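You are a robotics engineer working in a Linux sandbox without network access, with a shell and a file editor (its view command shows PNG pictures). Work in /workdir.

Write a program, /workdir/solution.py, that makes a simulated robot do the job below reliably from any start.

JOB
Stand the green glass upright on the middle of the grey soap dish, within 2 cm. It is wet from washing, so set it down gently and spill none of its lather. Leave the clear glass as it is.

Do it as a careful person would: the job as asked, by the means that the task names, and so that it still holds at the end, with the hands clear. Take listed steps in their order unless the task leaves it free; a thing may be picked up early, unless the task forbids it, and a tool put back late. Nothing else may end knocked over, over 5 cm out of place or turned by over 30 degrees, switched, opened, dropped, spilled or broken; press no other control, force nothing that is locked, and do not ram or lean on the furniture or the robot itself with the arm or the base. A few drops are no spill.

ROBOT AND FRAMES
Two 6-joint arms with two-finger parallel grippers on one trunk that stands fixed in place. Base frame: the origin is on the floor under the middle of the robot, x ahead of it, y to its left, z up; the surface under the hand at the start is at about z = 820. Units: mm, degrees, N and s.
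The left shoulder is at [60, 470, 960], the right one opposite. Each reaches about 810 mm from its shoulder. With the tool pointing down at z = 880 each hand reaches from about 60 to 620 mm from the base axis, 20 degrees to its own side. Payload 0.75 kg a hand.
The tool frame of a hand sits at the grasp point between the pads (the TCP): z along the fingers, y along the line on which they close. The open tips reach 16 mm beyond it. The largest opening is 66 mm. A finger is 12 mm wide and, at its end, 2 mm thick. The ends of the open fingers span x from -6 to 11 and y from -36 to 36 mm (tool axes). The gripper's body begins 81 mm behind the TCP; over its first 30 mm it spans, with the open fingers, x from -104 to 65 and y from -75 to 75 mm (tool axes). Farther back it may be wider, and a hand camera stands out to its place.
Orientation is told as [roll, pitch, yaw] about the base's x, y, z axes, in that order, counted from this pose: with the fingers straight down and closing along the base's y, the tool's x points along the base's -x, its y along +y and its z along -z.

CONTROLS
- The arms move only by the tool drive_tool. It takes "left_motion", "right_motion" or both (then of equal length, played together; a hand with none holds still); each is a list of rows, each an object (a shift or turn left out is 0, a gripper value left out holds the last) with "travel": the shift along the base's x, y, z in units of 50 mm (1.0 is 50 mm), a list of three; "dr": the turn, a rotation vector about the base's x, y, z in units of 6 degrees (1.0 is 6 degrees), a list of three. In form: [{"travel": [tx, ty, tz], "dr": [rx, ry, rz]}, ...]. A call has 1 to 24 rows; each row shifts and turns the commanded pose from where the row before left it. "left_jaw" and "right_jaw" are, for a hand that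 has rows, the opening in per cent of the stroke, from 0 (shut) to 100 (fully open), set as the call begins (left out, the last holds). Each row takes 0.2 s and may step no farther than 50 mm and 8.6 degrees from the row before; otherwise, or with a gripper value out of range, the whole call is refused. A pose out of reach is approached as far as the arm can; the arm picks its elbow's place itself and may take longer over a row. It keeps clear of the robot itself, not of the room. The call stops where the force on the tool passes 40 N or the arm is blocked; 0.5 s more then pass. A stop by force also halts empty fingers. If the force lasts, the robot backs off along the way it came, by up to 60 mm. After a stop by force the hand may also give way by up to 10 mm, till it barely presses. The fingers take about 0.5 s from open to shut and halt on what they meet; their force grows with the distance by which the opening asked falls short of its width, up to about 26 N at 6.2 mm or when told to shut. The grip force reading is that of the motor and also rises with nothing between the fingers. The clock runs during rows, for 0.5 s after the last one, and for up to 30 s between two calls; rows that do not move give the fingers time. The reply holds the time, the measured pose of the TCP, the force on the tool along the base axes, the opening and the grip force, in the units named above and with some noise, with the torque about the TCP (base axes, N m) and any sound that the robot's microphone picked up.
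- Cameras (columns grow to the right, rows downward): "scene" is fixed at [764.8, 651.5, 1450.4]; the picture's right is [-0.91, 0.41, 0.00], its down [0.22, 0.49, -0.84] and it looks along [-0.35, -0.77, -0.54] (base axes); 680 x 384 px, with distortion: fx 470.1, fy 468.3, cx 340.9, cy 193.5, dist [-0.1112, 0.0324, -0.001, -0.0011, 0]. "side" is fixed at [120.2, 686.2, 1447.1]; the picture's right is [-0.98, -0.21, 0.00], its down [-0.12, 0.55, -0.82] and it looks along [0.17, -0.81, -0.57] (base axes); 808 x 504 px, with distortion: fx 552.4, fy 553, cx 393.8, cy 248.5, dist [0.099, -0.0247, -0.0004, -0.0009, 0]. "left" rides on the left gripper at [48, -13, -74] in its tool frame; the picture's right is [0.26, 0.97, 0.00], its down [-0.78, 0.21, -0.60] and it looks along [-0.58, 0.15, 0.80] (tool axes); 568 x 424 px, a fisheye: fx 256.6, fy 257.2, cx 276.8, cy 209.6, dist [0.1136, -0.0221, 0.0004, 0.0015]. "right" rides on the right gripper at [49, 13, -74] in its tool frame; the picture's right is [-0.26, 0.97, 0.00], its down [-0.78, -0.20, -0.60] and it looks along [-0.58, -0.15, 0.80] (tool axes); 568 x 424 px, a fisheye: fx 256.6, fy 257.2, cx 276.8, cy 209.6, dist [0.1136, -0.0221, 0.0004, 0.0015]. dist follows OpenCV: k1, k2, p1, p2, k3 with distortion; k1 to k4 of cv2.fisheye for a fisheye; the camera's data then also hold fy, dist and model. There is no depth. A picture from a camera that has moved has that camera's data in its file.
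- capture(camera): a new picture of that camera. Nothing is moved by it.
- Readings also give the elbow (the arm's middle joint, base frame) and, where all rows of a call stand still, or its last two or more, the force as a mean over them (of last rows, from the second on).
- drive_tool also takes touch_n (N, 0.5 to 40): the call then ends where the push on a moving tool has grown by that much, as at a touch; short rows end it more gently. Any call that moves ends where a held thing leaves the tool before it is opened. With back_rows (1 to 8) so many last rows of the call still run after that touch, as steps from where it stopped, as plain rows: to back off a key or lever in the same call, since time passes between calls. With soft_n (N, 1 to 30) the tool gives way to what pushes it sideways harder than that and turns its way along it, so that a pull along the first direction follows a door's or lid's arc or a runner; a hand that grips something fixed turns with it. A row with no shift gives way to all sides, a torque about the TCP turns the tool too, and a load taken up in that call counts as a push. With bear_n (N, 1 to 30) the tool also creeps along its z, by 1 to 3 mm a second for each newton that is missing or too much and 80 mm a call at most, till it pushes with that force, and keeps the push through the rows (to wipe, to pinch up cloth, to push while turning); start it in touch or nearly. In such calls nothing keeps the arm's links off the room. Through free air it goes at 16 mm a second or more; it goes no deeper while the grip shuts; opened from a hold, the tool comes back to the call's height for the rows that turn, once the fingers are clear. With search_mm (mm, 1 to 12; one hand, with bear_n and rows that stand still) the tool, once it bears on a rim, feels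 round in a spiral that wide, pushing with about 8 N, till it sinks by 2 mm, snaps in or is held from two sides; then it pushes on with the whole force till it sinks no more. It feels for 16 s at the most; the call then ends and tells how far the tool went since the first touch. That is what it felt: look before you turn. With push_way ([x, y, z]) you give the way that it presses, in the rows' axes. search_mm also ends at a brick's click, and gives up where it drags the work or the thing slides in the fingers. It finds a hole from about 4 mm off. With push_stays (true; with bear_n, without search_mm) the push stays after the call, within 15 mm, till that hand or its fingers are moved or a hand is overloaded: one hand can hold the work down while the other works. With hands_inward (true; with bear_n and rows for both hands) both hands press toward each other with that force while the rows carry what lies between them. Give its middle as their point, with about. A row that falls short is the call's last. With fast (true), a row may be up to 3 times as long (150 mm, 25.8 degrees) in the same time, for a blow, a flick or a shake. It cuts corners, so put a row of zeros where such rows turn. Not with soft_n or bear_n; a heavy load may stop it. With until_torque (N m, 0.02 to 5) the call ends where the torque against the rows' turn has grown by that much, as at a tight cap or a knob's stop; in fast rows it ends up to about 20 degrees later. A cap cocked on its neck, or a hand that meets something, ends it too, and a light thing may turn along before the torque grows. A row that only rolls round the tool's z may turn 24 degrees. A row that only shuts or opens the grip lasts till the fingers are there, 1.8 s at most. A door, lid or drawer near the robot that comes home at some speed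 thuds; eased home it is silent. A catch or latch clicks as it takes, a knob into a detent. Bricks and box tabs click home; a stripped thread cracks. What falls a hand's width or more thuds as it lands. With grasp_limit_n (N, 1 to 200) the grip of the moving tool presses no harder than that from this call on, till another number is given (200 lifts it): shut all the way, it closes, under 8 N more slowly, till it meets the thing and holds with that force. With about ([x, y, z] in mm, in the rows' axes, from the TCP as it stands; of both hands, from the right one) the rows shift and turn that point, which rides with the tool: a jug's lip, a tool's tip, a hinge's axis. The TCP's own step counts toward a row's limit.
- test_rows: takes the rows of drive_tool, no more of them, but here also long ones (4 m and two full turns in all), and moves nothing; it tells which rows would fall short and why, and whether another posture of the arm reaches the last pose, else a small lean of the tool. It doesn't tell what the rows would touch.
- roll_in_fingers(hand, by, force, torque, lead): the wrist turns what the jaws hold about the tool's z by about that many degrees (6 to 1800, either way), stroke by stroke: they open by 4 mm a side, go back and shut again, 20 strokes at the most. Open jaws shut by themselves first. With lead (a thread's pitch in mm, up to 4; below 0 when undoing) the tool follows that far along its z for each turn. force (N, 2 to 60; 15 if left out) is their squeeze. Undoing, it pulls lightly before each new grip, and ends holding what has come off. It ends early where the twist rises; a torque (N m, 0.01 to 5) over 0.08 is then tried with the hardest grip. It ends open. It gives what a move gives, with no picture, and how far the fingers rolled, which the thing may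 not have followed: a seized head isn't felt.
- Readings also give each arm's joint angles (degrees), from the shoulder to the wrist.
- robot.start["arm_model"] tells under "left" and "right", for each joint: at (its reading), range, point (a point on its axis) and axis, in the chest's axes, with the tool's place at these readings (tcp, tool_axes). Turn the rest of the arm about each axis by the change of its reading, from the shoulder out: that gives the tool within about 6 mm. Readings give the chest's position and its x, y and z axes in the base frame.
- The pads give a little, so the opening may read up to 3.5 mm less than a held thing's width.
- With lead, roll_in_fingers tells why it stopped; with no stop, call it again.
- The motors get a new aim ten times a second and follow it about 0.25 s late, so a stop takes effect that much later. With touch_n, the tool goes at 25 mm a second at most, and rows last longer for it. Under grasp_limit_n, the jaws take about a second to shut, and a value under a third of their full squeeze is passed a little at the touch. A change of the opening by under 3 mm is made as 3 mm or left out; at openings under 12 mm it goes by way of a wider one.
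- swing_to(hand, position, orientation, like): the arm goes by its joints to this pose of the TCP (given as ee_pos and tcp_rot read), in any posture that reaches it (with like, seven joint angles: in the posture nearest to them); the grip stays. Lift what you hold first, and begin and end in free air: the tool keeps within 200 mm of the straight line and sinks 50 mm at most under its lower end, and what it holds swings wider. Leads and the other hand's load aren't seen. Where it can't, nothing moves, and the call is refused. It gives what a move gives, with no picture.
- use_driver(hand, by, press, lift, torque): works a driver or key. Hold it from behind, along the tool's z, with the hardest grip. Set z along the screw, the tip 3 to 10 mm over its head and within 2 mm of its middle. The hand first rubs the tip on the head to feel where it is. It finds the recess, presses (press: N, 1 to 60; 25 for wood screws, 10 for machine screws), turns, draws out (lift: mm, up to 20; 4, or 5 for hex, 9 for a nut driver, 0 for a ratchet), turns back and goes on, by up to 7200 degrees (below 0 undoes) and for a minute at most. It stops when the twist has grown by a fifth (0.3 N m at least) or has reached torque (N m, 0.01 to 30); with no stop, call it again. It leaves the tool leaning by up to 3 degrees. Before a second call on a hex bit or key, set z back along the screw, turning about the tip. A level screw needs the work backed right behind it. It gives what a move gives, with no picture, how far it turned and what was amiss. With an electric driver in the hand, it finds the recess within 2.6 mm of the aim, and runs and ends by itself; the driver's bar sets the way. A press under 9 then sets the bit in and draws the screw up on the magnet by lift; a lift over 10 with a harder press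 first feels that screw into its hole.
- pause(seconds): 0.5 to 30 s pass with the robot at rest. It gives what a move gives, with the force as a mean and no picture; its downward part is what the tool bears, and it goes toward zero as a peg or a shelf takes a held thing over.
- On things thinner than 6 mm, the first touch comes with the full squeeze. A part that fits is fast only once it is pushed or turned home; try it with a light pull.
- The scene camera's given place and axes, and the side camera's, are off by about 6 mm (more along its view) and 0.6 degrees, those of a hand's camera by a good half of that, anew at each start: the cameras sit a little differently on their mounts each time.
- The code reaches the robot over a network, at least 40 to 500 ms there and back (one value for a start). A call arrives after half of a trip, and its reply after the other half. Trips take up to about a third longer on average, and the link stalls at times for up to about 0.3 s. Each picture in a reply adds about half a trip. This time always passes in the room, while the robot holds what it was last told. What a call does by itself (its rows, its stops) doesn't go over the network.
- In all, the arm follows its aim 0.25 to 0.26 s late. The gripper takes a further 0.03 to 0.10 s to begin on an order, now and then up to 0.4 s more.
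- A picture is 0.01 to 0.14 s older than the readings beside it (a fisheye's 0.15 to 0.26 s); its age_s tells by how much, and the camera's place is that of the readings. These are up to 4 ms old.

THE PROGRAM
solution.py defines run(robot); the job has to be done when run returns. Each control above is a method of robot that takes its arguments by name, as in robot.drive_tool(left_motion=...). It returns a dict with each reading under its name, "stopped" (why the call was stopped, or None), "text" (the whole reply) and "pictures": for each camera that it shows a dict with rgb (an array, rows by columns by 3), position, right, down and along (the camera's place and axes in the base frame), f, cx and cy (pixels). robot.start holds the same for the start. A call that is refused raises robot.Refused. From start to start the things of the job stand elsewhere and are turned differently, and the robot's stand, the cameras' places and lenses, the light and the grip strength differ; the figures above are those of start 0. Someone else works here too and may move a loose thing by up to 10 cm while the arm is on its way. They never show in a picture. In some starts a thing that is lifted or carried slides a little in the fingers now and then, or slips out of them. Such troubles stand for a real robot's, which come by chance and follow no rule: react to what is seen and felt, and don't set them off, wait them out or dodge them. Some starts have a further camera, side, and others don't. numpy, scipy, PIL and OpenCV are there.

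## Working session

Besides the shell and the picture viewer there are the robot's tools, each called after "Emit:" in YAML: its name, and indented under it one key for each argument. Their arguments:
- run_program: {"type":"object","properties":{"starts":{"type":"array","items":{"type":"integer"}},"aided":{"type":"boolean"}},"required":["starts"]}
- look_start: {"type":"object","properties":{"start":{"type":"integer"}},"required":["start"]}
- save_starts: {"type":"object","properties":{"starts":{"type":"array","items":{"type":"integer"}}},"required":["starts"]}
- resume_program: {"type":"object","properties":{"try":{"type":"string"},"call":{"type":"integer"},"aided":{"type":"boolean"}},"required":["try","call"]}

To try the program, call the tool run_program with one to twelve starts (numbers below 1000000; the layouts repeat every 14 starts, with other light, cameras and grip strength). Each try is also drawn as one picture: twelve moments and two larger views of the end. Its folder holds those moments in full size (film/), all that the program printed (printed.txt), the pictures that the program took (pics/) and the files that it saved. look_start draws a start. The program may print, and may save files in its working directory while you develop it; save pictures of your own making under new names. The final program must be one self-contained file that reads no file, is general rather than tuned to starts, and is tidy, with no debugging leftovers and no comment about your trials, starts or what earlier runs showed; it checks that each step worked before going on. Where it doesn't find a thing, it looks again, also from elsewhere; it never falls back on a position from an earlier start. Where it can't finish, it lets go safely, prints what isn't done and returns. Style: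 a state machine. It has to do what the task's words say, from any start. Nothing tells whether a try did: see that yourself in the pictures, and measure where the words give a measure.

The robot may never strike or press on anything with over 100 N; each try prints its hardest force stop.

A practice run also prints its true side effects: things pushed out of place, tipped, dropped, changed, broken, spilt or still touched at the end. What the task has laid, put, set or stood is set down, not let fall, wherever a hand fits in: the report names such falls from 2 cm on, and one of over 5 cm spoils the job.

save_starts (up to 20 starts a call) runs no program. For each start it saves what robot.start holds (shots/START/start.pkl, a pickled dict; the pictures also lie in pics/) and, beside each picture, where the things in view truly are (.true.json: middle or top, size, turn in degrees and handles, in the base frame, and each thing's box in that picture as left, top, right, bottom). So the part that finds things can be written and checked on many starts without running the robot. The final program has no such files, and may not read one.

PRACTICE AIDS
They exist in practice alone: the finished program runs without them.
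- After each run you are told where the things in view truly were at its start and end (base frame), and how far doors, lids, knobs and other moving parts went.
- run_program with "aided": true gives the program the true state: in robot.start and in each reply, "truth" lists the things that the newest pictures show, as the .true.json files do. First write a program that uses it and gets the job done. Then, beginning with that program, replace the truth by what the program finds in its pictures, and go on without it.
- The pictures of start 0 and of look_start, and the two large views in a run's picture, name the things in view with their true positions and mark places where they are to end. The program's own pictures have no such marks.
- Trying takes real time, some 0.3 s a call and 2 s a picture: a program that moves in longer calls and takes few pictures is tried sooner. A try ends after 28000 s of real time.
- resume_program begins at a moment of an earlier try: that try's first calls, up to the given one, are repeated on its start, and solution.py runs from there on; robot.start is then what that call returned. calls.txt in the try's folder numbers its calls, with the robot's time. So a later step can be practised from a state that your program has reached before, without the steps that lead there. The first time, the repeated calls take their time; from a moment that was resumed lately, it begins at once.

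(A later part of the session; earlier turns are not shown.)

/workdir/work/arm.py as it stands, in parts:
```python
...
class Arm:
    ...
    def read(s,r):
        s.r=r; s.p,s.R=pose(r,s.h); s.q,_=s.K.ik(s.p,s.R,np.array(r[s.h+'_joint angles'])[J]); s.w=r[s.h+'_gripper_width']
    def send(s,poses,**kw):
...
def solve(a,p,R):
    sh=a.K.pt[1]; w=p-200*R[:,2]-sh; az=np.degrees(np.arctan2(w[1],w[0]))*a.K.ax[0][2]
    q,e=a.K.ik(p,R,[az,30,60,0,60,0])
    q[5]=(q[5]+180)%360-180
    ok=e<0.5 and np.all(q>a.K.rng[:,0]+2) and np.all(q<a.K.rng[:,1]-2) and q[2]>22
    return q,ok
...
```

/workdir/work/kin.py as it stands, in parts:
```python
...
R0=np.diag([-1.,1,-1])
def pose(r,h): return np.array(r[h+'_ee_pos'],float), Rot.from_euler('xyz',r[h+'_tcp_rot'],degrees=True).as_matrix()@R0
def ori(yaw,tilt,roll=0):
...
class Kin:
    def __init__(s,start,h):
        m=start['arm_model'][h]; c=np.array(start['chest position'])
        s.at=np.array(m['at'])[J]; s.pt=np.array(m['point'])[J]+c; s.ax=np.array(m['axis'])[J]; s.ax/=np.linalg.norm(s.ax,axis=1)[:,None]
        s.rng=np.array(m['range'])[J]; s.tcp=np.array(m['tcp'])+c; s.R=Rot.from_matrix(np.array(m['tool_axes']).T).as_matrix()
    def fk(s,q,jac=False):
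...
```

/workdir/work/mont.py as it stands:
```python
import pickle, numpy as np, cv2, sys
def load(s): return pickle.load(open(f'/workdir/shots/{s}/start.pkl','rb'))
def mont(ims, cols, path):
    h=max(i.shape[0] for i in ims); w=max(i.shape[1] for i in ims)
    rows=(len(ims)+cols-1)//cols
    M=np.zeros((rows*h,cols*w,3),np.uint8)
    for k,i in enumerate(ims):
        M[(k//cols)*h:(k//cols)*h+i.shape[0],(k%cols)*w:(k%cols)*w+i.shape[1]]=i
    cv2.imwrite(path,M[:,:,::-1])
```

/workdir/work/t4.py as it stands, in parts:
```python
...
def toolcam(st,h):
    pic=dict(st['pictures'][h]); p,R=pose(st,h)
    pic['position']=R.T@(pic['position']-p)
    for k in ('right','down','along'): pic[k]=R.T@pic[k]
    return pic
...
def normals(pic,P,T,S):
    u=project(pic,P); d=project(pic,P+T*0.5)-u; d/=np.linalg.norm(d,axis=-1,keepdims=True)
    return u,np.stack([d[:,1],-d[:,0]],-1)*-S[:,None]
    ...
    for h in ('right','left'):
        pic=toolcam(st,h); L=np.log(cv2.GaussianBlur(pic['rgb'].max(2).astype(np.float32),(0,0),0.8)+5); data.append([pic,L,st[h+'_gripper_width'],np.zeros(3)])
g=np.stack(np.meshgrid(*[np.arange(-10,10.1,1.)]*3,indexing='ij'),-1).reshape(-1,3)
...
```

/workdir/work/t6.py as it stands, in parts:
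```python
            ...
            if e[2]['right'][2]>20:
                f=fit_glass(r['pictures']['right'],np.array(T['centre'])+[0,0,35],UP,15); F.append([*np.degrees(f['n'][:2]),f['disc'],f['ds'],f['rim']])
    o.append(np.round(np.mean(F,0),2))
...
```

View /workdir/work/o.png

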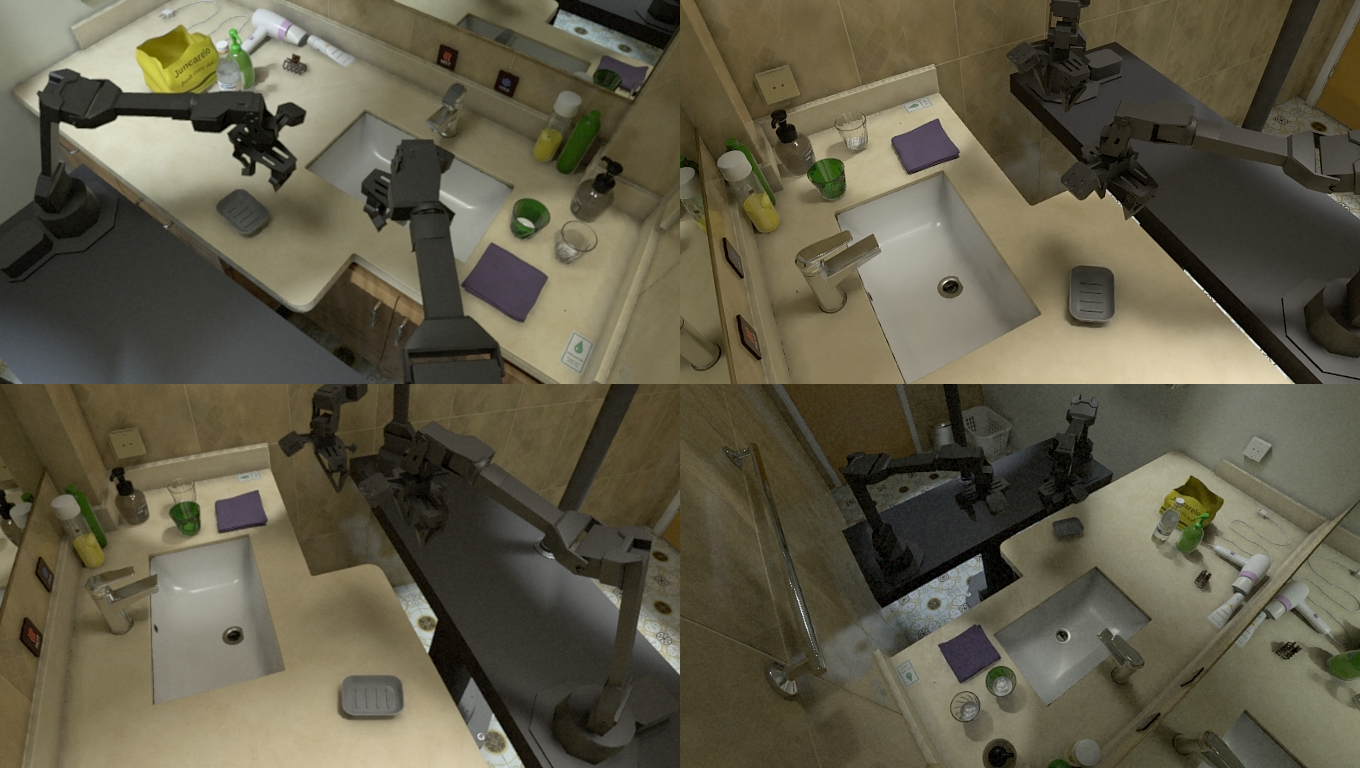

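```bash
cd /workdir/work; cat > core.py <<'EOF'
"""Stand the green glass upright on the middle of the grey soap dish.

The glass is wider than the jaws, so a hand pinches its wall at the rim. Where
one arm can't reach both the glass and the dish, the glass is set down on the
counter between the arms and the other hand takes it on from there.
Lengths are in mm, angles in degrees, places in the base frame.
"""
from collections import Counter, namedtuple
from enum import Enum, auto

import cv2
import numpy as np
from scipy import ndimage, optimize
from scipy.spatial.transform import Rotation

UP = np.array([0.0, 0.0, 1.0])

# The things
COUNTER = 820.0
GLASS_HEIGHT, RIM_RADIUS = 75.0, 42.5
LATHER_RADIUS, LATHER_DEPTH = 28.5, 62.0     # the white disc in the glass, below the rim
DISH_HALF, DISH_CORNER = np.array([62.5, 45.0]), 22.0
DISH_HEIGHT, DISH_FLOOR = 24.0, 9.0

# The robot
JOINTS = [0, 1, 3, 4, 5, 6]                  # of the seven that are read, those that turn
JOINT_PLAY = np.array([0.2, 1.25, 0.45, 0.2, 0.3, 0.2])   # lag that friction causes
HAND_LENGTH = 200.0                          # from the wrist to the TCP
EASY_REACH, FULL_REACH = 578.0, 596.0        # from the shoulder to the wrist
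ROW_TIME = 0.2
TOOL_DOWN = np.diag([-1.0, 1.0, -1.0])
FINGERTIP = np.array([[12.5, 12.9, -5.8], [9.0, -0.2, 16.8], [-1.1, -0.5, 16.2], [-11.4, 2.4, -11.8]])

# The handling
LEAN = 13.0                                  # of the tool, to lie along the flared wall
GRIP_FORCE = 15.0
JAW_OPEN = 55
LOOK_BACK = 90.0                             # along the tool, from the pinch
CARRY_HEIGHT = 42.0                          # of the glass's foot over the counter
SIGHT_DISTANCE = 125.0                       # short of the dish, where the load doesn't hide it
CENTRED, TOLERANCE = 10.0, 20.0

Glass = namedtuple("Glass", "rim axis")      # middle of the rim, and the upward axis


# ---------------------------------------------------------------- geometry

def unit(v):
    return v / (np.linalg.norm(v, axis=-1, keepdims=True) + 1e-9)


def turn(vector):
    return Rotation.from_rotvec(vector, degrees=True).as_matrix()


def turn_vector(matrix):
    return Rotation.from_matrix(matrix).as_rotvec(degrees=True)


def turn_between(a, b):
    """The rotation vector that takes direction a to direction b."""
    return unit(np.cross(a, b)) * np.degrees(np.arccos(np.clip(a @ b, -1, 1)))


def heading(angle):
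    a = np.radians(angle)
    return np.stack([np.cos(a), np.sin(a), np.zeros_like(a)], -1)


def flat_distance(a, b):
    return np.linalg.norm(np.asarray(a)[..., :2] - np.asarray(b)[..., :2], axis=-1)


def at_height(point, z):
    point = np.array(point, float)
    point[..., 2] = z
    return point


def plane_axes(normal):
    a = unit(np.cross([0.0, 1.0, 0.0], normal))
    return np.array([a, np.cross(normal, a)])


def spokes(normal, count):
    return heading(np.arange(count) * 360 / count)[:, :2] @ plane_axes(normal)


def grid(xs, ys, z):
    x, y = np.meshgrid(xs, ys, indexing="ij")
    return np.stack([x, y, np.full(x.shape, float(z))], -1)


def dish_outline(count, yaw):
    """Evenly spaced points of the dish's outline about its middle, and their outward normals."""
    angle = np.arange(721) / 2 + 0.25
    normal = heading(angle)[:, :2]
    point = np.sign(normal) * (DISH_HALF - DISH_CORNER) + DISH_CORNER * normal
    length = np.r_[0, np.cumsum(np.linalg.norm(np.diff(point, axis=0), axis=1))]
    even = (np.arange(count) + 0.5) * length[-1] / count
    point = np.stack([np.interp(even, length, point[:, 0]), np.interp(even, length, point[:, 1]), 0 * even], -1)
    return point @ turn(UP * yaw).T, heading(np.interp(even, length, angle) + yaw)


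# ---------------------------------------------------------------- pictures

class View:
    """A picture and its camera. Colour maps are logarithmic, so that light and shade matter little."""

    def __init__(self, picture):
        self.rgb = np.asarray(picture["rgb"], np.float32)
        self.eye = np.array(picture["position"], float)
        self.axes = np.array([picture[k] for k in ("right", "down", "along")], float)
        self.focal = np.array([picture["f"], picture.get("fy", picture["f"])])
        self.middle = np.array([picture["cx"], picture["cy"]])
        self.dist = list(picture.get("dist", [])) + [0.0] * 5
        self.fisheye = picture.get("model") == "fisheye"
        self.hidden = np.zeros(self.rgb.shape[:2], np.uint8)

    def project(self, points):
        x, y, z = np.moveaxis((points - self.eye) @ self.axes.T, -1, 0)
        k = self.dist
        if self.fisheye:
            r = np.hypot(x, y) + 1e-9
            angle = np.arctan2(r, z)
            scale = angle * np.polyval([k[3], k[2], k[1], k[0], 1], angle ** 2) / r
            u, v, valid = x * scale, y * scale, angle < 1.4
        else:
            a, b = x / np.maximum(z, 1), y / np.maximum(z, 1)
            r2 = a * a + b * b
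            scale = np.polyval([k[4], k[1], k[0], 1], r2)
            u = a * scale + 2 * k[2] * a * b + k[3] * (r2 + 2 * a * a)
            v = b * scale + k[2] * (r2 + 2 * b * b) + 2 * k[3] * a * b
            valid = r2 < 1.5
        return np.where(valid[..., None], np.stack([u, v], -1) * self.focal + self.middle, -9.0)

    @staticmethod
    def read(image, pixels):
        return ndimage.map_coordinates(image, [pixels[..., 1], pixels[..., 0]], order=1, cval=np.nan)

    def sample(self, image, points):
        """The image's values at these points; NaN outside the picture and where it is hidden."""
        return self.read(np.where(self.hidden, np.nan, image), self.project(points))

    def hide(self, points, margin):
        """Leave out what lies behind the convex hull of these points."""
        pixels = self.project(points)
        hull = cv2.convexHull(np.int32(pixels[(pixels != -9.0).all(-1)]))
        if hull is not None:
            cv2.fillConvexPoly(self.hidden, hull, 1)
            cv2.polylines(self.hidden, [hull], True, 1, 2 * margin)

    def hide_glass(self, glass):
        ring = spokes(glass.axis, 24)
        self.hide(np.r_[glass.rim + ring * RIM_RADIUS, glass.rim - glass.axis * GLASS_HEIGHT + ring * 30], 3)

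    def channels(self, blur):
        return np.moveaxis(cv2.GaussianBlur(self.rgb, (0, 0), blur) + 5, -1, 0)

    def brightness(self, weights=(0.4, 0.4, 0.2)):
        return np.log(np.tensordot(weights, self.channels(0.8), 1))

    def greenness(self):
        r, g, b = self.channels(1.0)
        return np.log(g / np.maximum(r, b))

    def yellowness(self):
        r, g, b = self.channels(1.2)
        return np.log((r + g) / 2 / b)

    def purpleness(self):
        r, g, b = self.channels(1.5)
        return np.log(np.minimum(r, b) / g)


def steepest(profiles, offsets):
    """For each profile, where it rises most over eight samples, and by how much."""
    rise = np.nan_to_num(profiles[:, 8:] - profiles[:, :-8])
    best = rise.argmax(1)
    inner = (best > 0) & (best < rise.shape[1] - 1)
    return offsets[4:-4][best], rise.max(1) * inner


def camera_shift(view, origin, axes, width):
    """How far a hand's camera sits from its given place (tool axes), told by the open fingertips."""
    sides = np.repeat([-1.0, 1.0], 18)[:, None]
    steps = np.repeat(np.diff(FINGERTIP, axis=0), 6, 0)
    edge = np.repeat(FINGERTIP[:-1], 6, 0) + steps * np.tile(np.linspace(0.15, 0.85, 6), 3)[:, None]
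    mirror = np.c_[np.ones(36), sides, np.ones(36)]
    edge = np.tile(edge + [0, width / 2, 0], (2, 1)) * mirror

    def pixels(shift):
        return view.project(origin + (edge - shift) @ axes.T)

    along = unit(pixels(-unit(np.tile(steps, (2, 1))) * mirror) - pixels(0))
    outward = along[:, ::-1] * [-1, 1] * sides
    light = np.log(view.channels(0.8).max(0))
    trials = np.mgrid[-10:11, -8:9, -12:13].reshape(3, -1).T.astype(float)
    at = pixels(trials[:, None])
    contrast = np.nan_to_num(view.read(light, at + 2.5 * outward) - view.read(light, at - 2.5 * outward))
    fit = np.clip(contrast / 0.5, 0, 1).mean(1)
    if fit.max() < 0.6:
        return np.zeros(3)
    first = trials[fit.argmax()]
    offsets = np.arange(-4, 4.1, 0.25)
    where, _ = steepest(view.read(np.exp(light), pixels(first)[:, None] + outward[:, None] * offsets[:, None]), offsets)
    found = pixels(first) + outward * where[:, None]
    return optimize.least_squares(lambda s: np.r_[((pixels(s) - found) * outward).sum(1), 0.1 * s],
                                  first, loss="soft_l1", f_scale=0.7).x


def glass_scores(view, places):
    """How well the picture shows a dark green tumbler standing on each of these places (up to 1)."""
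    green = np.clip((view.greenness() - 0.04) / 0.12, 0, 1)
    away = unit((places - view.eye) * [1, 1, 0])[..., None, :]
    across = np.cross(away, UP)

    def rings(*specs):
        parts = [(z, r, heading(np.array(angles, float))) for z, r, angles in specs]
        return np.concatenate([places[..., None, :] + z * UP + r * (h[:, :1] * away + h[:, 1:2] * across)
                               for z, r, h in parts], -2)

    def mean(image, points):
        return np.nan_to_num(view.sample(image, points)).mean(-1)

    inside = rings((70, 34, range(0, 360, 45)), (45, 31, range(22, 360, 45)), (15, 27, range(90, 271, 45)))
    around = rings((82, 56, range(-90, 91, 30)), (40, 52, (-90, 90)), (0, 46, range(90, 271, 30)))
    light = np.exp(view.brightness((0, 1, 0)))
    darker = np.clip((1 - mean(light, inside) / (mean(light, around) + 1e-6)) / 0.25, 0.3, 1)
    return (mean(green, inside) - mean(green, around)) * darker


def dish_scores(view, places, step):
    """How well the picture shows the grey dish on each place of a grid (up to 1), and at which yaw."""
    tops = at_height(places, COUNTER + DISH_HEIGHT)
    pad = int(90 / step)
    yellow = np.pad(view.sample(view.yellowness(), tops), pad, constant_values=np.nan)
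    rows, cols = places.shape[:2]

    def shifted(offset):
        i, j = np.round(offset[:2] / step).astype(int) + pad
        return yellow[i:i + rows, j:j + cols]

    yaws, scores = np.arange(0, 180, 15), []
    for yaw in yaws:
        outline, outward = dish_outline(24, yaw)
        core = np.fmax.reduce([shifted(p / 2) for p in outline[::4]]) - 0.05
        contrast = [shifted(p + 14 * n) - np.fmax(shifted(p - 8 * n), core) for p, n in zip(outline, outward)]
        scores.append(np.nan_to_num(np.clip(np.array(contrast) / 0.15, -0.5, 1)).mean(0))
    purple = ndimage.uniform_filter(np.nan_to_num(view.sample(view.purpleness(), tops)), int(60 / step))
    return np.max(scores, 0) * np.clip((0.2 - purple) / 0.1, 0.3, 1), yaws[np.argmax(scores, 0)]


def bare_counter(view, places):
    """For each place, the share of a patch round it that shows nothing but the beige counter."""
    patches = places[:, None] + np.concatenate([spokes(UP, 12) * r for r in (15, 38, 60)])
    yellow = view.sample(view.yellowness(), patches)
    if np.isnan(yellow).all():
        return np.zeros(len(places))
    usual = np.nanpercentile(yellow, 65)
    return (np.abs(yellow - usual) < 0.1).mean(1) * (usual > 0.1)


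def best_circle(view, image, centre, normal, radius, reach, green=None):
    """The circle in this plane, within reach, whose outside is most clearly brighter: (score, middle)."""
    half = int(reach + radius + 4)
    span = np.arange(-half, half + 1.0)
    plane = centre + grid(span, span, 0)[..., :2] @ plane_axes(normal)
    light = view.sample(image, plane)

    def shifted(values, offset):
        i, j = half + np.round(offset).astype(int)
        return values[i - reach:i + reach + 1, j - reach:j + reach + 1]

    ring = spokes(UP, 60)[:, :2]
    score = sum(np.nan_to_num(np.clip((shifted(light, d * (radius + 1.5)) - shifted(light, d * (radius - 1.2))) / 0.4,
                                      -0.25, 1)) for d in ring) / len(ring)
    if green is not None:
        green = np.nan_to_num(view.sample(green, plane))
        share = np.mean([shifted(green, d * (radius - inset)) for d in ring[::3] for inset in (6, 14)], 0)
        score = score * np.clip(share / 0.25, 0, 1)
    i, j = np.unravel_index(score.argmax(), score.shape)
    return score[i, j], plane[half - reach + i, half - reach + j]


def edge_points(view, image, outline, outward, window, least):
    """Points near an outline at which the image rises outward, and which of them are clear."""
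    offsets = np.linspace(-1.5, 1.5, 25) * window
    where, rise = steepest(view.sample(image, outline[:, None] + outward[:, None] * offsets[:, None]), offsets)
    return outline + outward * where[:, None], rise > least


def onto_plane(view, points, centre, normal):
    rays = points - view.eye
    return view.eye + rays * ((centre - view.eye) @ normal / (rays @ normal))[:, None] - centre


def fit_glass(view, guess, reach):
    """The glass near this guess in a close picture, from its dark rim and white lather; or None."""
    light, shade = view.brightness(), -view.brightness((0.3, 0, 0.7))
    green = np.clip((view.greenness() - 0.03) / 0.1, 0, 1)
    ray = (guess.rim - view.eye) / ((view.eye - guess.rim) @ guess.axis)
    score, first = max((best_circle(view, light, guess.rim + ray * depth, guess.axis, RIM_RADIUS, reach, green)
                        for depth in (0, -4, 4, -8, 8, -12, 12, 16, 20)), key=lambda found: found[0])
    if score < 0.3:
        return None

    def circle_edge(image, centre, normal, radius, window):
        ring = spokes(normal, 90)
        points, clear = edge_points(view, image, centre + ring * radius, ring, window, 0.13)
        return points[clear]

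    def off_circle(points, centre, normal, radius):
        return np.linalg.norm(onto_plane(view, points, centre, normal), axis=1) - radius

    def glass_of(x):
        return Glass(x[:3], unit(guess.axis + np.radians(x[3:]) @ plane_axes(guess.axis)))

    def misfit(x):
        rim, axis = glass_of(x)
        return np.r_[off_circle(rim_edge, rim, axis, RIM_RADIUS), 0.06 * x[3:], 0.02 * (rim - first),
                     0.4 * off_circle(lather_edge, rim - axis * LATHER_DEPTH, axis, LATHER_RADIUS)]

    x, lather_edge = np.r_[first, 0, 0], np.zeros((0, 3))
    score, lather = best_circle(view, shade, first - guess.axis * LATHER_DEPTH, guess.axis, LATHER_RADIUS, 18)
    if score > 0.25:
        lather_edge = circle_edge(shade, lather, guess.axis, LATHER_RADIUS, 2.5)
        x[3:] = np.degrees(plane_axes(guess.axis) @ (first - lather) / LATHER_DEPTH)
    for window in (3, 2, 1.5):
        rim_edge = circle_edge(light, *glass_of(x), RIM_RADIUS, window)
        x = optimize.least_squares(misfit, x, loss="cauchy", f_scale=0.4).x
    glass = glass_of(x)
    return glass if (np.abs(off_circle(rim_edge, *glass, RIM_RADIUS)) < 0.7).sum() >= 32 else None


def fit_dish(view, guess, reach):
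    """The middle of the dish's top near this guess and the share of its outline that shows; or None."""
    span = np.arange(-reach - 90, reach + 91, 3.0)
    places = grid(guess[0] + span, guess[1] + span, COUNTER + DISH_HEIGHT)
    scores, yaws = dish_scores(view, places, 3.0)
    best = np.unravel_index(np.where(flat_distance(places, guess) <= reach, scores, -1).argmax(), scores.shape)
    if scores[best] < 0.35:
        return None
    yellow = view.yellowness()

    def misfit(x):
        local = np.abs(onto_plane(view, edge, x[:3], UP) @ turn(UP * x[3]))[:, :2] - (DISH_HALF - DISH_CORNER)
        off = np.linalg.norm(np.maximum(local, 0), axis=1) + np.minimum(local.max(1), 0) - DISH_CORNER
        return np.r_[off, 0.08 * (x[2] - places[best][2]), 0.01 * (x[:2] - places[best][:2]), 0.01 * (x[3] - yaws[best])]

    x = np.r_[places[best], yaws[best]]
    for window in (14, 8, 4):
        outline, outward = dish_outline(96, x[3])
        edge, clear = edge_points(view, yellow, x[:3] + outline, outward, window, 0.06)
        edge = edge[clear]
        x = optimize.least_squares(misfit, x, loss="cauchy", f_scale=window / 5).x
    share = (np.abs(misfit(x)[:len(edge)]) < 2).sum() / 96
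    return (x[:3], share) if share >= 0.35 else None


# ---------------------------------------------------------------- arms

class Stopped(Exception):
    """A move ended early: the hand met something or lost its load."""


class Arm:
    """One arm: kinematics, moves that make up for the joints' friction, and its camera."""

    def __init__(self, robot, name):
        self.robot, self.name = robot, name
        self.side = 1 if name == "left" else -1
        start = robot.start
        model, chest = start["arm_model"][name], np.array(start["chest position"])
        self.zero = np.array(model["at"])[JOINTS]
        self.pivots = np.array(model["point"])[JOINTS] + chest
        self.hinges = unit(np.array(model["axis"], float)[JOINTS])
        self.limits = np.array(model["range"])[JOINTS]
        self.tool = np.array(model["tcp"]) + chest, Rotation.from_matrix(np.array(model["tool_axes"]).T).as_matrix()
        self.shoulder = self.pivots[1]
        self.update(start)
        self.command, self.aim = (self.pos, self.rot), self.joints
        self.bias = np.zeros(6)              # aim less reading, midway in each joint's play
        view = View(start["pictures"][name])
        self.mount = self.rot.T @ (view.eye - self.pos), view.axes @ self.rot
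        self.camera_shift = camera_shift(view, self.pos, self.rot, self.width)

    def update(self, reply):
        self.pos = np.array(reply[self.name + "_ee_pos"], float)
        self.rot = Rotation.from_euler("xyz", reply[self.name + "_tcp_rot"], degrees=True).as_matrix() @ TOOL_DOWN
        self.joints = self.inverse(self.pos, self.rot, np.array(reply[self.name + "_joint angles"])[JOINTS])[0]
        self.width = reply[self.name + "_gripper_width"]

    def forward(self, joints):
        """The tool's place and axes at these joint angles, and the Jacobian."""
        rot, shift, hinges, pivots = np.eye(3), np.zeros(3), [], []
        steps = turn(self.hinges * (joints - self.zero)[:, None])
        for hinge, pivot, step in zip(self.hinges, self.pivots, steps):
            hinges.append(rot @ hinge)
            pivots.append(rot @ pivot + shift)
            shift, rot = shift + rot @ (pivot - step @ pivot), rot @ step
        pos = rot @ self.tool[0] + shift
        return pos, rot @ self.tool[1], np.c_[np.radians(np.cross(hinges, pos - pivots)), hinges].T

    def inverse(self, pos, rot, joints):
        """The joint angles for a pose, near those given, and by how much they miss it."""
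        weight = np.array([1, 1, 1, 3, 3, 3.0])
        for _ in range(60):
            p, r, jacobian = self.forward(joints)
            miss = np.r_[pos - p, turn_vector(rot @ r.T)] * weight
            if np.linalg.norm(miss) < 0.02:
                break
            jacobian = jacobian * weight[:, None]
            step = np.linalg.solve(jacobian.T @ jacobian + 1e-3 * np.eye(6), jacobian.T @ miss)
            joints = joints + step / max(1, np.abs(step).max() / 15)
        return joints, np.linalg.norm(miss)

    def stretch(self, pos, rot):
        return np.linalg.norm(pos - HAND_LENGTH * rot[:, 2] - self.shoulder)

    def posture(self, pos, rot):
        """The elbow-up joint angles for a pose, or None where the arm has none."""
        joints, miss = self.inverse(pos, rot, np.array([self.bearing(pos), 30, 60, 0, 60, 0]))
        joints[5] = (joints[5] + 180) % 360 - 180
        within = (joints > self.limits[:, 0] + 2).all() and (joints < self.limits[:, 1] - 2).all()
        return joints if miss < 1 and within and joints[2] > 15 else None

    def bearing(self, point):
        return np.degrees(np.arctan2(point[1] - self.shoulder[1], point[0] - self.shoulder[0]))

    def send(self, aims, jaw=None, **options):
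        """Command these joint aims, one a row."""
        rows = []
        for aim in aims:
            pos, rot, _ = self.forward(aim)
            shift, twist = pos - self.command[0], turn_vector(rot @ self.command[1].T)
            parts = int(max(np.linalg.norm(shift) / 48, np.linalg.norm(twist) / 8.3)) + 1
            rows += [{"travel": (shift / 50 / parts).tolist(), "dr": (twist / 6 / parts).tolist()}] * parts
            self.command, self.aim = (pos, rot), aim
        if jaw is not None:
            options[self.name + "_jaw"] = jaw
        for first in range(0, len(rows), 24):
            reply = self.robot.drive_tool(**{self.name + "_motion": rows[first:first + 24]}, **options)
            self.update(reply)
            if reply["stopped"]:
                self.command, self.aim = (self.pos, self.rot), self.joints
                raise Stopped(reply["stopped"])

    def follow(self, path, **options):
        """Go through these joint angles with each aim ahead by the joint's play, and learn the bias."""
        before = last = self.joints
        lead, way, aims = self.aim - self.joints, np.zeros(6), []
        for joints in path:
            lead = np.clip(lead + 6 * (joints - last), self.bias - JOINT_PLAY, self.bias + JOINT_PLAY)
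            way = np.where(np.abs(joints - last) > 0.03, np.sign(joints - last), way)
            aims.append(joints + lead)
            last = joints
        self.send(aims, **options)
        lag = self.aim - self.joints
        slid = (np.abs(self.joints - before) > 0.25) & ((lead - self.bias) * way > 0.99 * JOINT_PLAY)
        self.bias = np.where(slid, lag - way * JOINT_PLAY, np.clip(self.bias, lag - JOINT_PLAY, lag + JOINT_PLAY))

    def move(self, pos, rot, speed):
        """Go along a straight line at this mean speed, easing in and out."""
        shift, twist = pos - self.pos, turn_vector(rot @ self.rot.T)
        rows = int(max(np.linalg.norm(shift), 4 * np.linalg.norm(twist)) / speed / ROW_TIME) + 1
        path, joints = [], self.joints
        for t in np.arange(1, rows + 1) / rows:
            t -= 0.6 * np.sin(2 * np.pi * t) / (2 * np.pi)
            joints = self.inverse(self.pos + shift * t, turn(twist * t) @ self.rot, joints)[0]
            path.append(joints)
        self.follow(path)

    def settle(self, pos, rot, speed):
        for _ in range(3):
            if np.linalg.norm(pos - self.pos) < 1.5 and np.linalg.norm(turn_vector(rot @ self.rot.T)) < 1.2:
                break
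            self.move(pos, rot, speed)

    def travel(self, pos, rot, jaw):
        """Take the empty hand through free air, by the joints."""
        goal = self.posture(pos, rot)
        if goal is None:
            raise Stopped("the pose is out of reach")
        rows = int(max(np.abs(goal - self.joints).max() / 6, np.linalg.norm(pos - self.pos) / 35)) + 1
        self.follow(np.linspace(self.joints, goal, rows + 1)[1:], jaw=jaw)

    def withdraw(self, distance):
        self.move(self.pos - self.rot[:, 2] * distance, self.rot, 60)

    def set_jaw(self, opening, rows, **options):
        self.send([self.aim] * rows, jaw=opening, **options)

    def feel_down(self, depth):
        """Sink slowly until the hand no longer follows. Tells whether that happened within this depth."""
        start, rot, joints, lead = self.pos, self.rot, self.joints, self.aim - self.joints
        step, sunk = 2.5, 0.0
        while sunk < depth:
            aims, height = [], self.pos[2]
            for _ in range(3):
                sunk += step
                joints = self.inverse(start - UP * sunk, rot, joints)[0]
                aims.append(joints + lead)
            self.send(aims)
            if height - self.pos[2] < step * 1.2 and sunk - (start[2] - self.pos[2]) > 7:
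                return True
        return False

    def view(self, picture):
        """A picture of this hand's camera, with the camera in its true place and the fingers left out."""
        view = View(picture)
        self.rot = Rotation.from_matrix(view.axes.T @ self.mount[1]).as_matrix()
        self.pos = view.eye - self.rot @ self.mount[0]
        view.eye = view.eye + self.rot @ self.camera_shift
        for part in (np.r_[FINGERTIP, [[14, 24, -26], [-30, 4, -55], [5, 30, -55]]],
                     np.array([[17, 18, -26], [19, 32, -30], [16, 42, -38], [22, 50, -62], [-25, 6, -62], [20, 12, -62]])):
            for side in (-1, 1):
                view.hide(self.pos + (part + [0, self.width / 2, 0]) * [1, side, 1] @ self.rot.T, 3)
        return view

    def look(self):
        return self.view(self.robot.capture(camera=self.name)["pictures"][self.name])


def pinch_pose(arm, rim, tilt):
    """The tool's pose on the wall of an upright glass, with one finger inside it.

    Untilted, it takes the side nearest to the shoulder. Tilted about the closing axis, it takes
    the side towards the robot's middle and reaches farther. The camera looks into the glass.
    """
    t, lean = np.radians([tilt, LEAN])
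    aside = np.degrees(np.arctan2(HAND_LENGTH * np.sin(t), 65))
    outward = heading(arm.bearing(rim) + 180 + arm.side * aside)
    y = arm.side * (outward * np.cos(lean) - UP * np.sin(lean))
    down = -(UP * np.cos(lean) + outward * np.sin(lean))
    z = down * np.cos(t) + np.cross(y, down) * np.sin(t)
    depth = 24 - tilt / 10
    x = np.cross(y, z)
    return rim + outward * (RIM_RADIUS - 1.5 - 0.16 * depth) - UP * depth - 3 * x, np.column_stack([x, y, z])


def least_tilt(arm, rim):
    """The least tilt of the pinch with which the arm reaches a glass, or None."""
    options = [(tilt, EASY_REACH) for tilt in range(0, 41, 5)] + [(40, FULL_REACH), (48, FULL_REACH)]
    for tilt, reach in options:
        pose = pinch_pose(arm, rim, tilt)
        if arm.stretch(*pose) <= reach and arm.posture(*pose) is not None:
            return tilt
    return None


# ---------------------------------------------------------------- the job

class State(Enum):
    SURVEY = auto()
    SEARCH = auto()
    PLAN = auto()
    APPROACH = auto()
    STRADDLE = auto()
    GRIP = auto()
    LIFT = auto()
    CARRY = auto()
    SIGHT = auto()
    ALIGN = auto()
    LOWER = auto()
    RELEASE = auto()
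    VERIFY = auto()
    RECOVER = auto()
    GIVE_UP = auto()
    FINISH = auto()
    END = auto()


class Job:
    """Each state is a method that does one step, checks it and names the next state."""

    MOST_VISITS = 12

    def __init__(self, robot):
        self.robot = robot
        self.arms = [Arm(robot, "left"), Arm(robot, "right")]
        self.visits = Counter()
        self.arm = None          # the arm at work
        self.tilt = 0            # of its pinch
        self.glass = None        # where the glass was last seen standing
        self.held = None         # the glass in the tool's axes, while it is in the hand
        self.pick = None         # the tool's axes when it closed
        self.dish = None         # middle of the dish's top
        self.spots = None        # places between the arms, and how bare they look
        self.goal = None         # where the glass's foot is to be set down
        self.for_dish = False    # whether that is the dish
        self.nudge = None        # from a glass that stands off the dish's middle to that middle
        self.trouble = None

    def run(self):
        state = State.SURVEY
        while state is not State.END:
            self.visits[state] += 1
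            if self.visits[state] > self.MOST_VISITS and not self.visits[State.GIVE_UP]:
                state = self.fail(f"the step {state.name} failed again and again")
                continue
            try:
                state = getattr(self, state.name.lower())()
            except (Stopped, self.robot.Refused) as reason:
                print(f"{state.name} was stopped: {reason}")
                state = State.END if state in (State.GIVE_UP, State.FINISH) else State.RECOVER

    def fail(self, trouble):
        self.trouble = trouble
        return State.GIVE_UP

    # ---- finding

    def views(self):
        """Pictures of all cameras, each with how far off (mm) it may put things on the counter."""
        names = self.robot.start["pictures"]
        if self.visits[State.SURVEY] == 1 and self.arm is None:
            pictures = names
        else:
            pictures = {name: self.robot.capture(camera=name)["pictures"][name] for name in names}
        hands = {arm.name: arm for arm in self.arms}
        return [(hands[name].view(picture), 36) if name in hands else (View(picture), 12)
                for name, picture in pictures.items()]

    def locate(self, views, scorer, last, least):
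        """The place within reach on which the cameras agree best, or None if it scores too little."""
        step = 6.0
        places = grid(np.arange(120, 900, step), np.arange(-760, 760, step), COUNTER)
        total = np.zeros(places.shape[:2])
        for view, error in views:
            score = np.maximum(scorer(view, places, step), 0) ** 2
            total += 0.8 * ndimage.maximum_filter(score, 2 * int(error / step) + 1) + 0.2 * score
        total *= np.min([flat_distance(places, arm.shoulder) for arm in self.arms], 0) < 800
        if last is not None:
            total *= np.where(flat_distance(places, last) < 170, 1, 0.5)
        best = np.unravel_index(ndimage.gaussian_filter(total, 1).argmax(), total.shape)
        return places[best] if total[best] >= least else None

    def locate_dish(self, views):
        place = self.locate(views, lambda *args: dish_scores(*args)[0], self.dish, 0.5)
        if place is not None:
            self.dish = place + UP * DISH_HEIGHT
        return place is not None

    def survey(self):
        views = self.views()
        last = None if self.glass is None else self.glass.rim
        place = self.locate(views, lambda view, places, _: glass_scores(view, places), last, 0.3)
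        if not self.locate_dish(views) and self.dish is None or place is None:
            return State.SEARCH
        self.glass, self.nudge = Glass(place + UP * GLASS_HEIGHT, UP), None
        if self.spots is None:
            places = grid(np.arange(320, 500, 10), np.arange(-40, 41, 10), COUNTER).reshape(-1, 3)
            places = places[np.max([flat_distance(places, arm.shoulder) for arm in self.arms], 0) < 625]
            self.spots = places, np.max([bare_counter(view, places) for view, _ in views], 0)
        return State.PLAN

    def search(self):
        """Move the hands, so that their cameras see other parts and the arms hide other parts."""
        stands = [(300, 300, 1080), (470, 260, 1100), (280, 140, 1080), (400, 420, 1130)]
        if self.visits[State.SEARCH] > 2 * len(stands):
            return self.fail("the green glass or the soap dish can't be found")
        x, y, z = stands[(self.visits[State.SEARCH] - 1) % len(stands)]
        for arm in self.arms:
            arm.travel(np.array([x, y * arm.side, z], float), TOOL_DOWN, 100)
        return State.SURVEY

    def park(self, arm):
        pos = np.array([300.0, 310.0 * arm.side, 1060.0])
        if np.linalg.norm(pos - arm.pos) > 40:
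            arm.travel(pos, TOOL_DOWN, 100)

    # ---- taking the glass

    def reaches_dish(self, arm, tilt):
        """Whether the arm, with this pinch, reaches both the dish and the place to sight it from."""
        rim = at_height(self.dish, COUNTER + CARRY_HEIGHT + GLASS_HEIGHT)
        return arm.stretch(*pinch_pose(arm, rim, tilt)) < EASY_REACH - 30

    def plan(self):
        tilts = {arm: least_tilt(arm, self.glass.rim) for arm in self.arms}
        able = [arm for arm in self.arms if tilts[arm] is not None]
        if not able:
            self.trouble = "the green glass is out of reach"
            return State.SEARCH
        self.arm = min(able, key=lambda arm: (not self.reaches_dish(arm, tilts[arm]), tilts[arm]))
        self.tilt = tilts[self.arm]
        for arm in self.arms:
            if arm is not self.arm:
                self.park(arm)
        return State.APPROACH

    def approach(self):
        pos, rot = pinch_pose(self.arm, self.glass.rim, self.tilt)
        self.arm.travel(pos - rot[:, 2] * LOOK_BACK, rot, JAW_OPEN)
        view = self.arm.look()
        guess = Glass(self.glass.rim, UP)
        seen = fit_glass(view, guess, 35) or fit_glass(view, guess, 120)
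        if seen is None or seen.axis[2] < np.cos(np.radians(35)):
            return State.SEARCH if self.visits[State.APPROACH] % 2 == 0 else State.SURVEY
        moved = flat_distance(seen.rim, self.glass.rim)
        self.glass = seen
        if moved > 30:
            self.nudge = None
        return State.PLAN if moved > 30 or least_tilt(self.arm, seen.rim) != self.tilt and moved > 8 else State.STRADDLE

    def straddle(self):
        """Slide the open fingers down over the wall and centre them on it."""
        arm = self.arm
        pos, rot = pinch_pose(arm, self.glass.rim, self.tilt)
        arm.move(pos - rot[:, 2] * 58, rot, 60)
        arm.move(pos, rot, 40)
        for _ in range(3):
            seen = fit_glass(arm.look(), self.glass, 25)
            if seen is None:
                break
            self.glass = seen
            pos, rot = pinch_pose(arm, seen.rim, self.tilt)
            miss = np.linalg.norm(pos - arm.pos)
            if abs((pos - arm.pos) @ rot[:, 1]) > 15:
                break
            arm.settle(pos, rot, 25)
            if miss < 6:
                return State.GRIP
        arm.withdraw(LOOK_BACK)
        return State.APPROACH

    def grip(self):
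        arm = self.arm
        self.pick = arm.rot
        self.held = Glass(arm.rot.T @ (self.glass.rim - arm.pos), arm.rot.T @ self.glass.axis)
        arm.set_jaw(0, 8, grasp_limit_n=GRIP_FORCE)
        if 0.8 < arm.width < 16:
            return State.LIFT
        self.goal, self.for_dish = None, False
        return State.RELEASE

    def check_load(self, view):
        """Measure how the glass sits in the hand. Tells whether it was seen there."""
        arm = self.arm
        seen = fit_glass(view, Glass(arm.pos + arm.rot @ self.held.rim, arm.rot @ self.held.axis), 18)
        if seen is not None:
            self.held = Glass(arm.rot.T @ (seen.rim - arm.pos), arm.rot.T @ seen.axis)
        return seen is not None

    def load_pose(self, foot):
        """The tool's pose at which the held glass stands upright with its foot here."""
        arm = self.arm
        error = turn_between(self.pick @ self.held.axis, self.glass.axis)
        size = np.linalg.norm(error)
        rot = turn(unit(error) * np.clip(size - 1.5, 0, 15)) @ self.pick
        rot = turn(UP * (arm.bearing(foot) - arm.bearing(self.glass.rim))) @ rot
        tilted = turn(turn_between(self.glass.axis, UP))
        axis = rot @ self.pick.T @ tilted @ self.pick @ self.held.axis
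        return foot + axis * GLASS_HEIGHT - rot @ self.held.rim, rot

    def lift(self):
        arm = self.arm
        rise = max(COUNTER + CARRY_HEIGHT + GLASS_HEIGHT - self.glass.rim[2], 25)
        inward = -heading(arm.bearing(self.glass.rim)) * np.clip(arm.stretch(arm.pos, arm.rot) - 560, 0, 15)
        before = self.held
        arm.move(arm.pos + UP * rise + inward, arm.rot, 30)
        if arm.width < 0.8:
            return State.RECOVER
        seen = self.check_load(arm.look())
        slid = np.linalg.norm(self.held.rim - before.rim) > 16
        swung = np.linalg.norm(turn_between(self.held.axis, before.axis)) > 14
        if (not seen or slid or swung) and self.visits[State.LIFT] < 7:
            self.goal, self.for_dish = self.glass.rim - UP * GLASS_HEIGHT, False
            return State.ALIGN
        return State.CARRY

    # ---- bringing it over

    def free_spot(self):
        """A bare place on the counter that both hands reach, well away from the dish."""
        places, bare = self.spots
        room = np.minimum(flat_distance(places, self.dish), 205)
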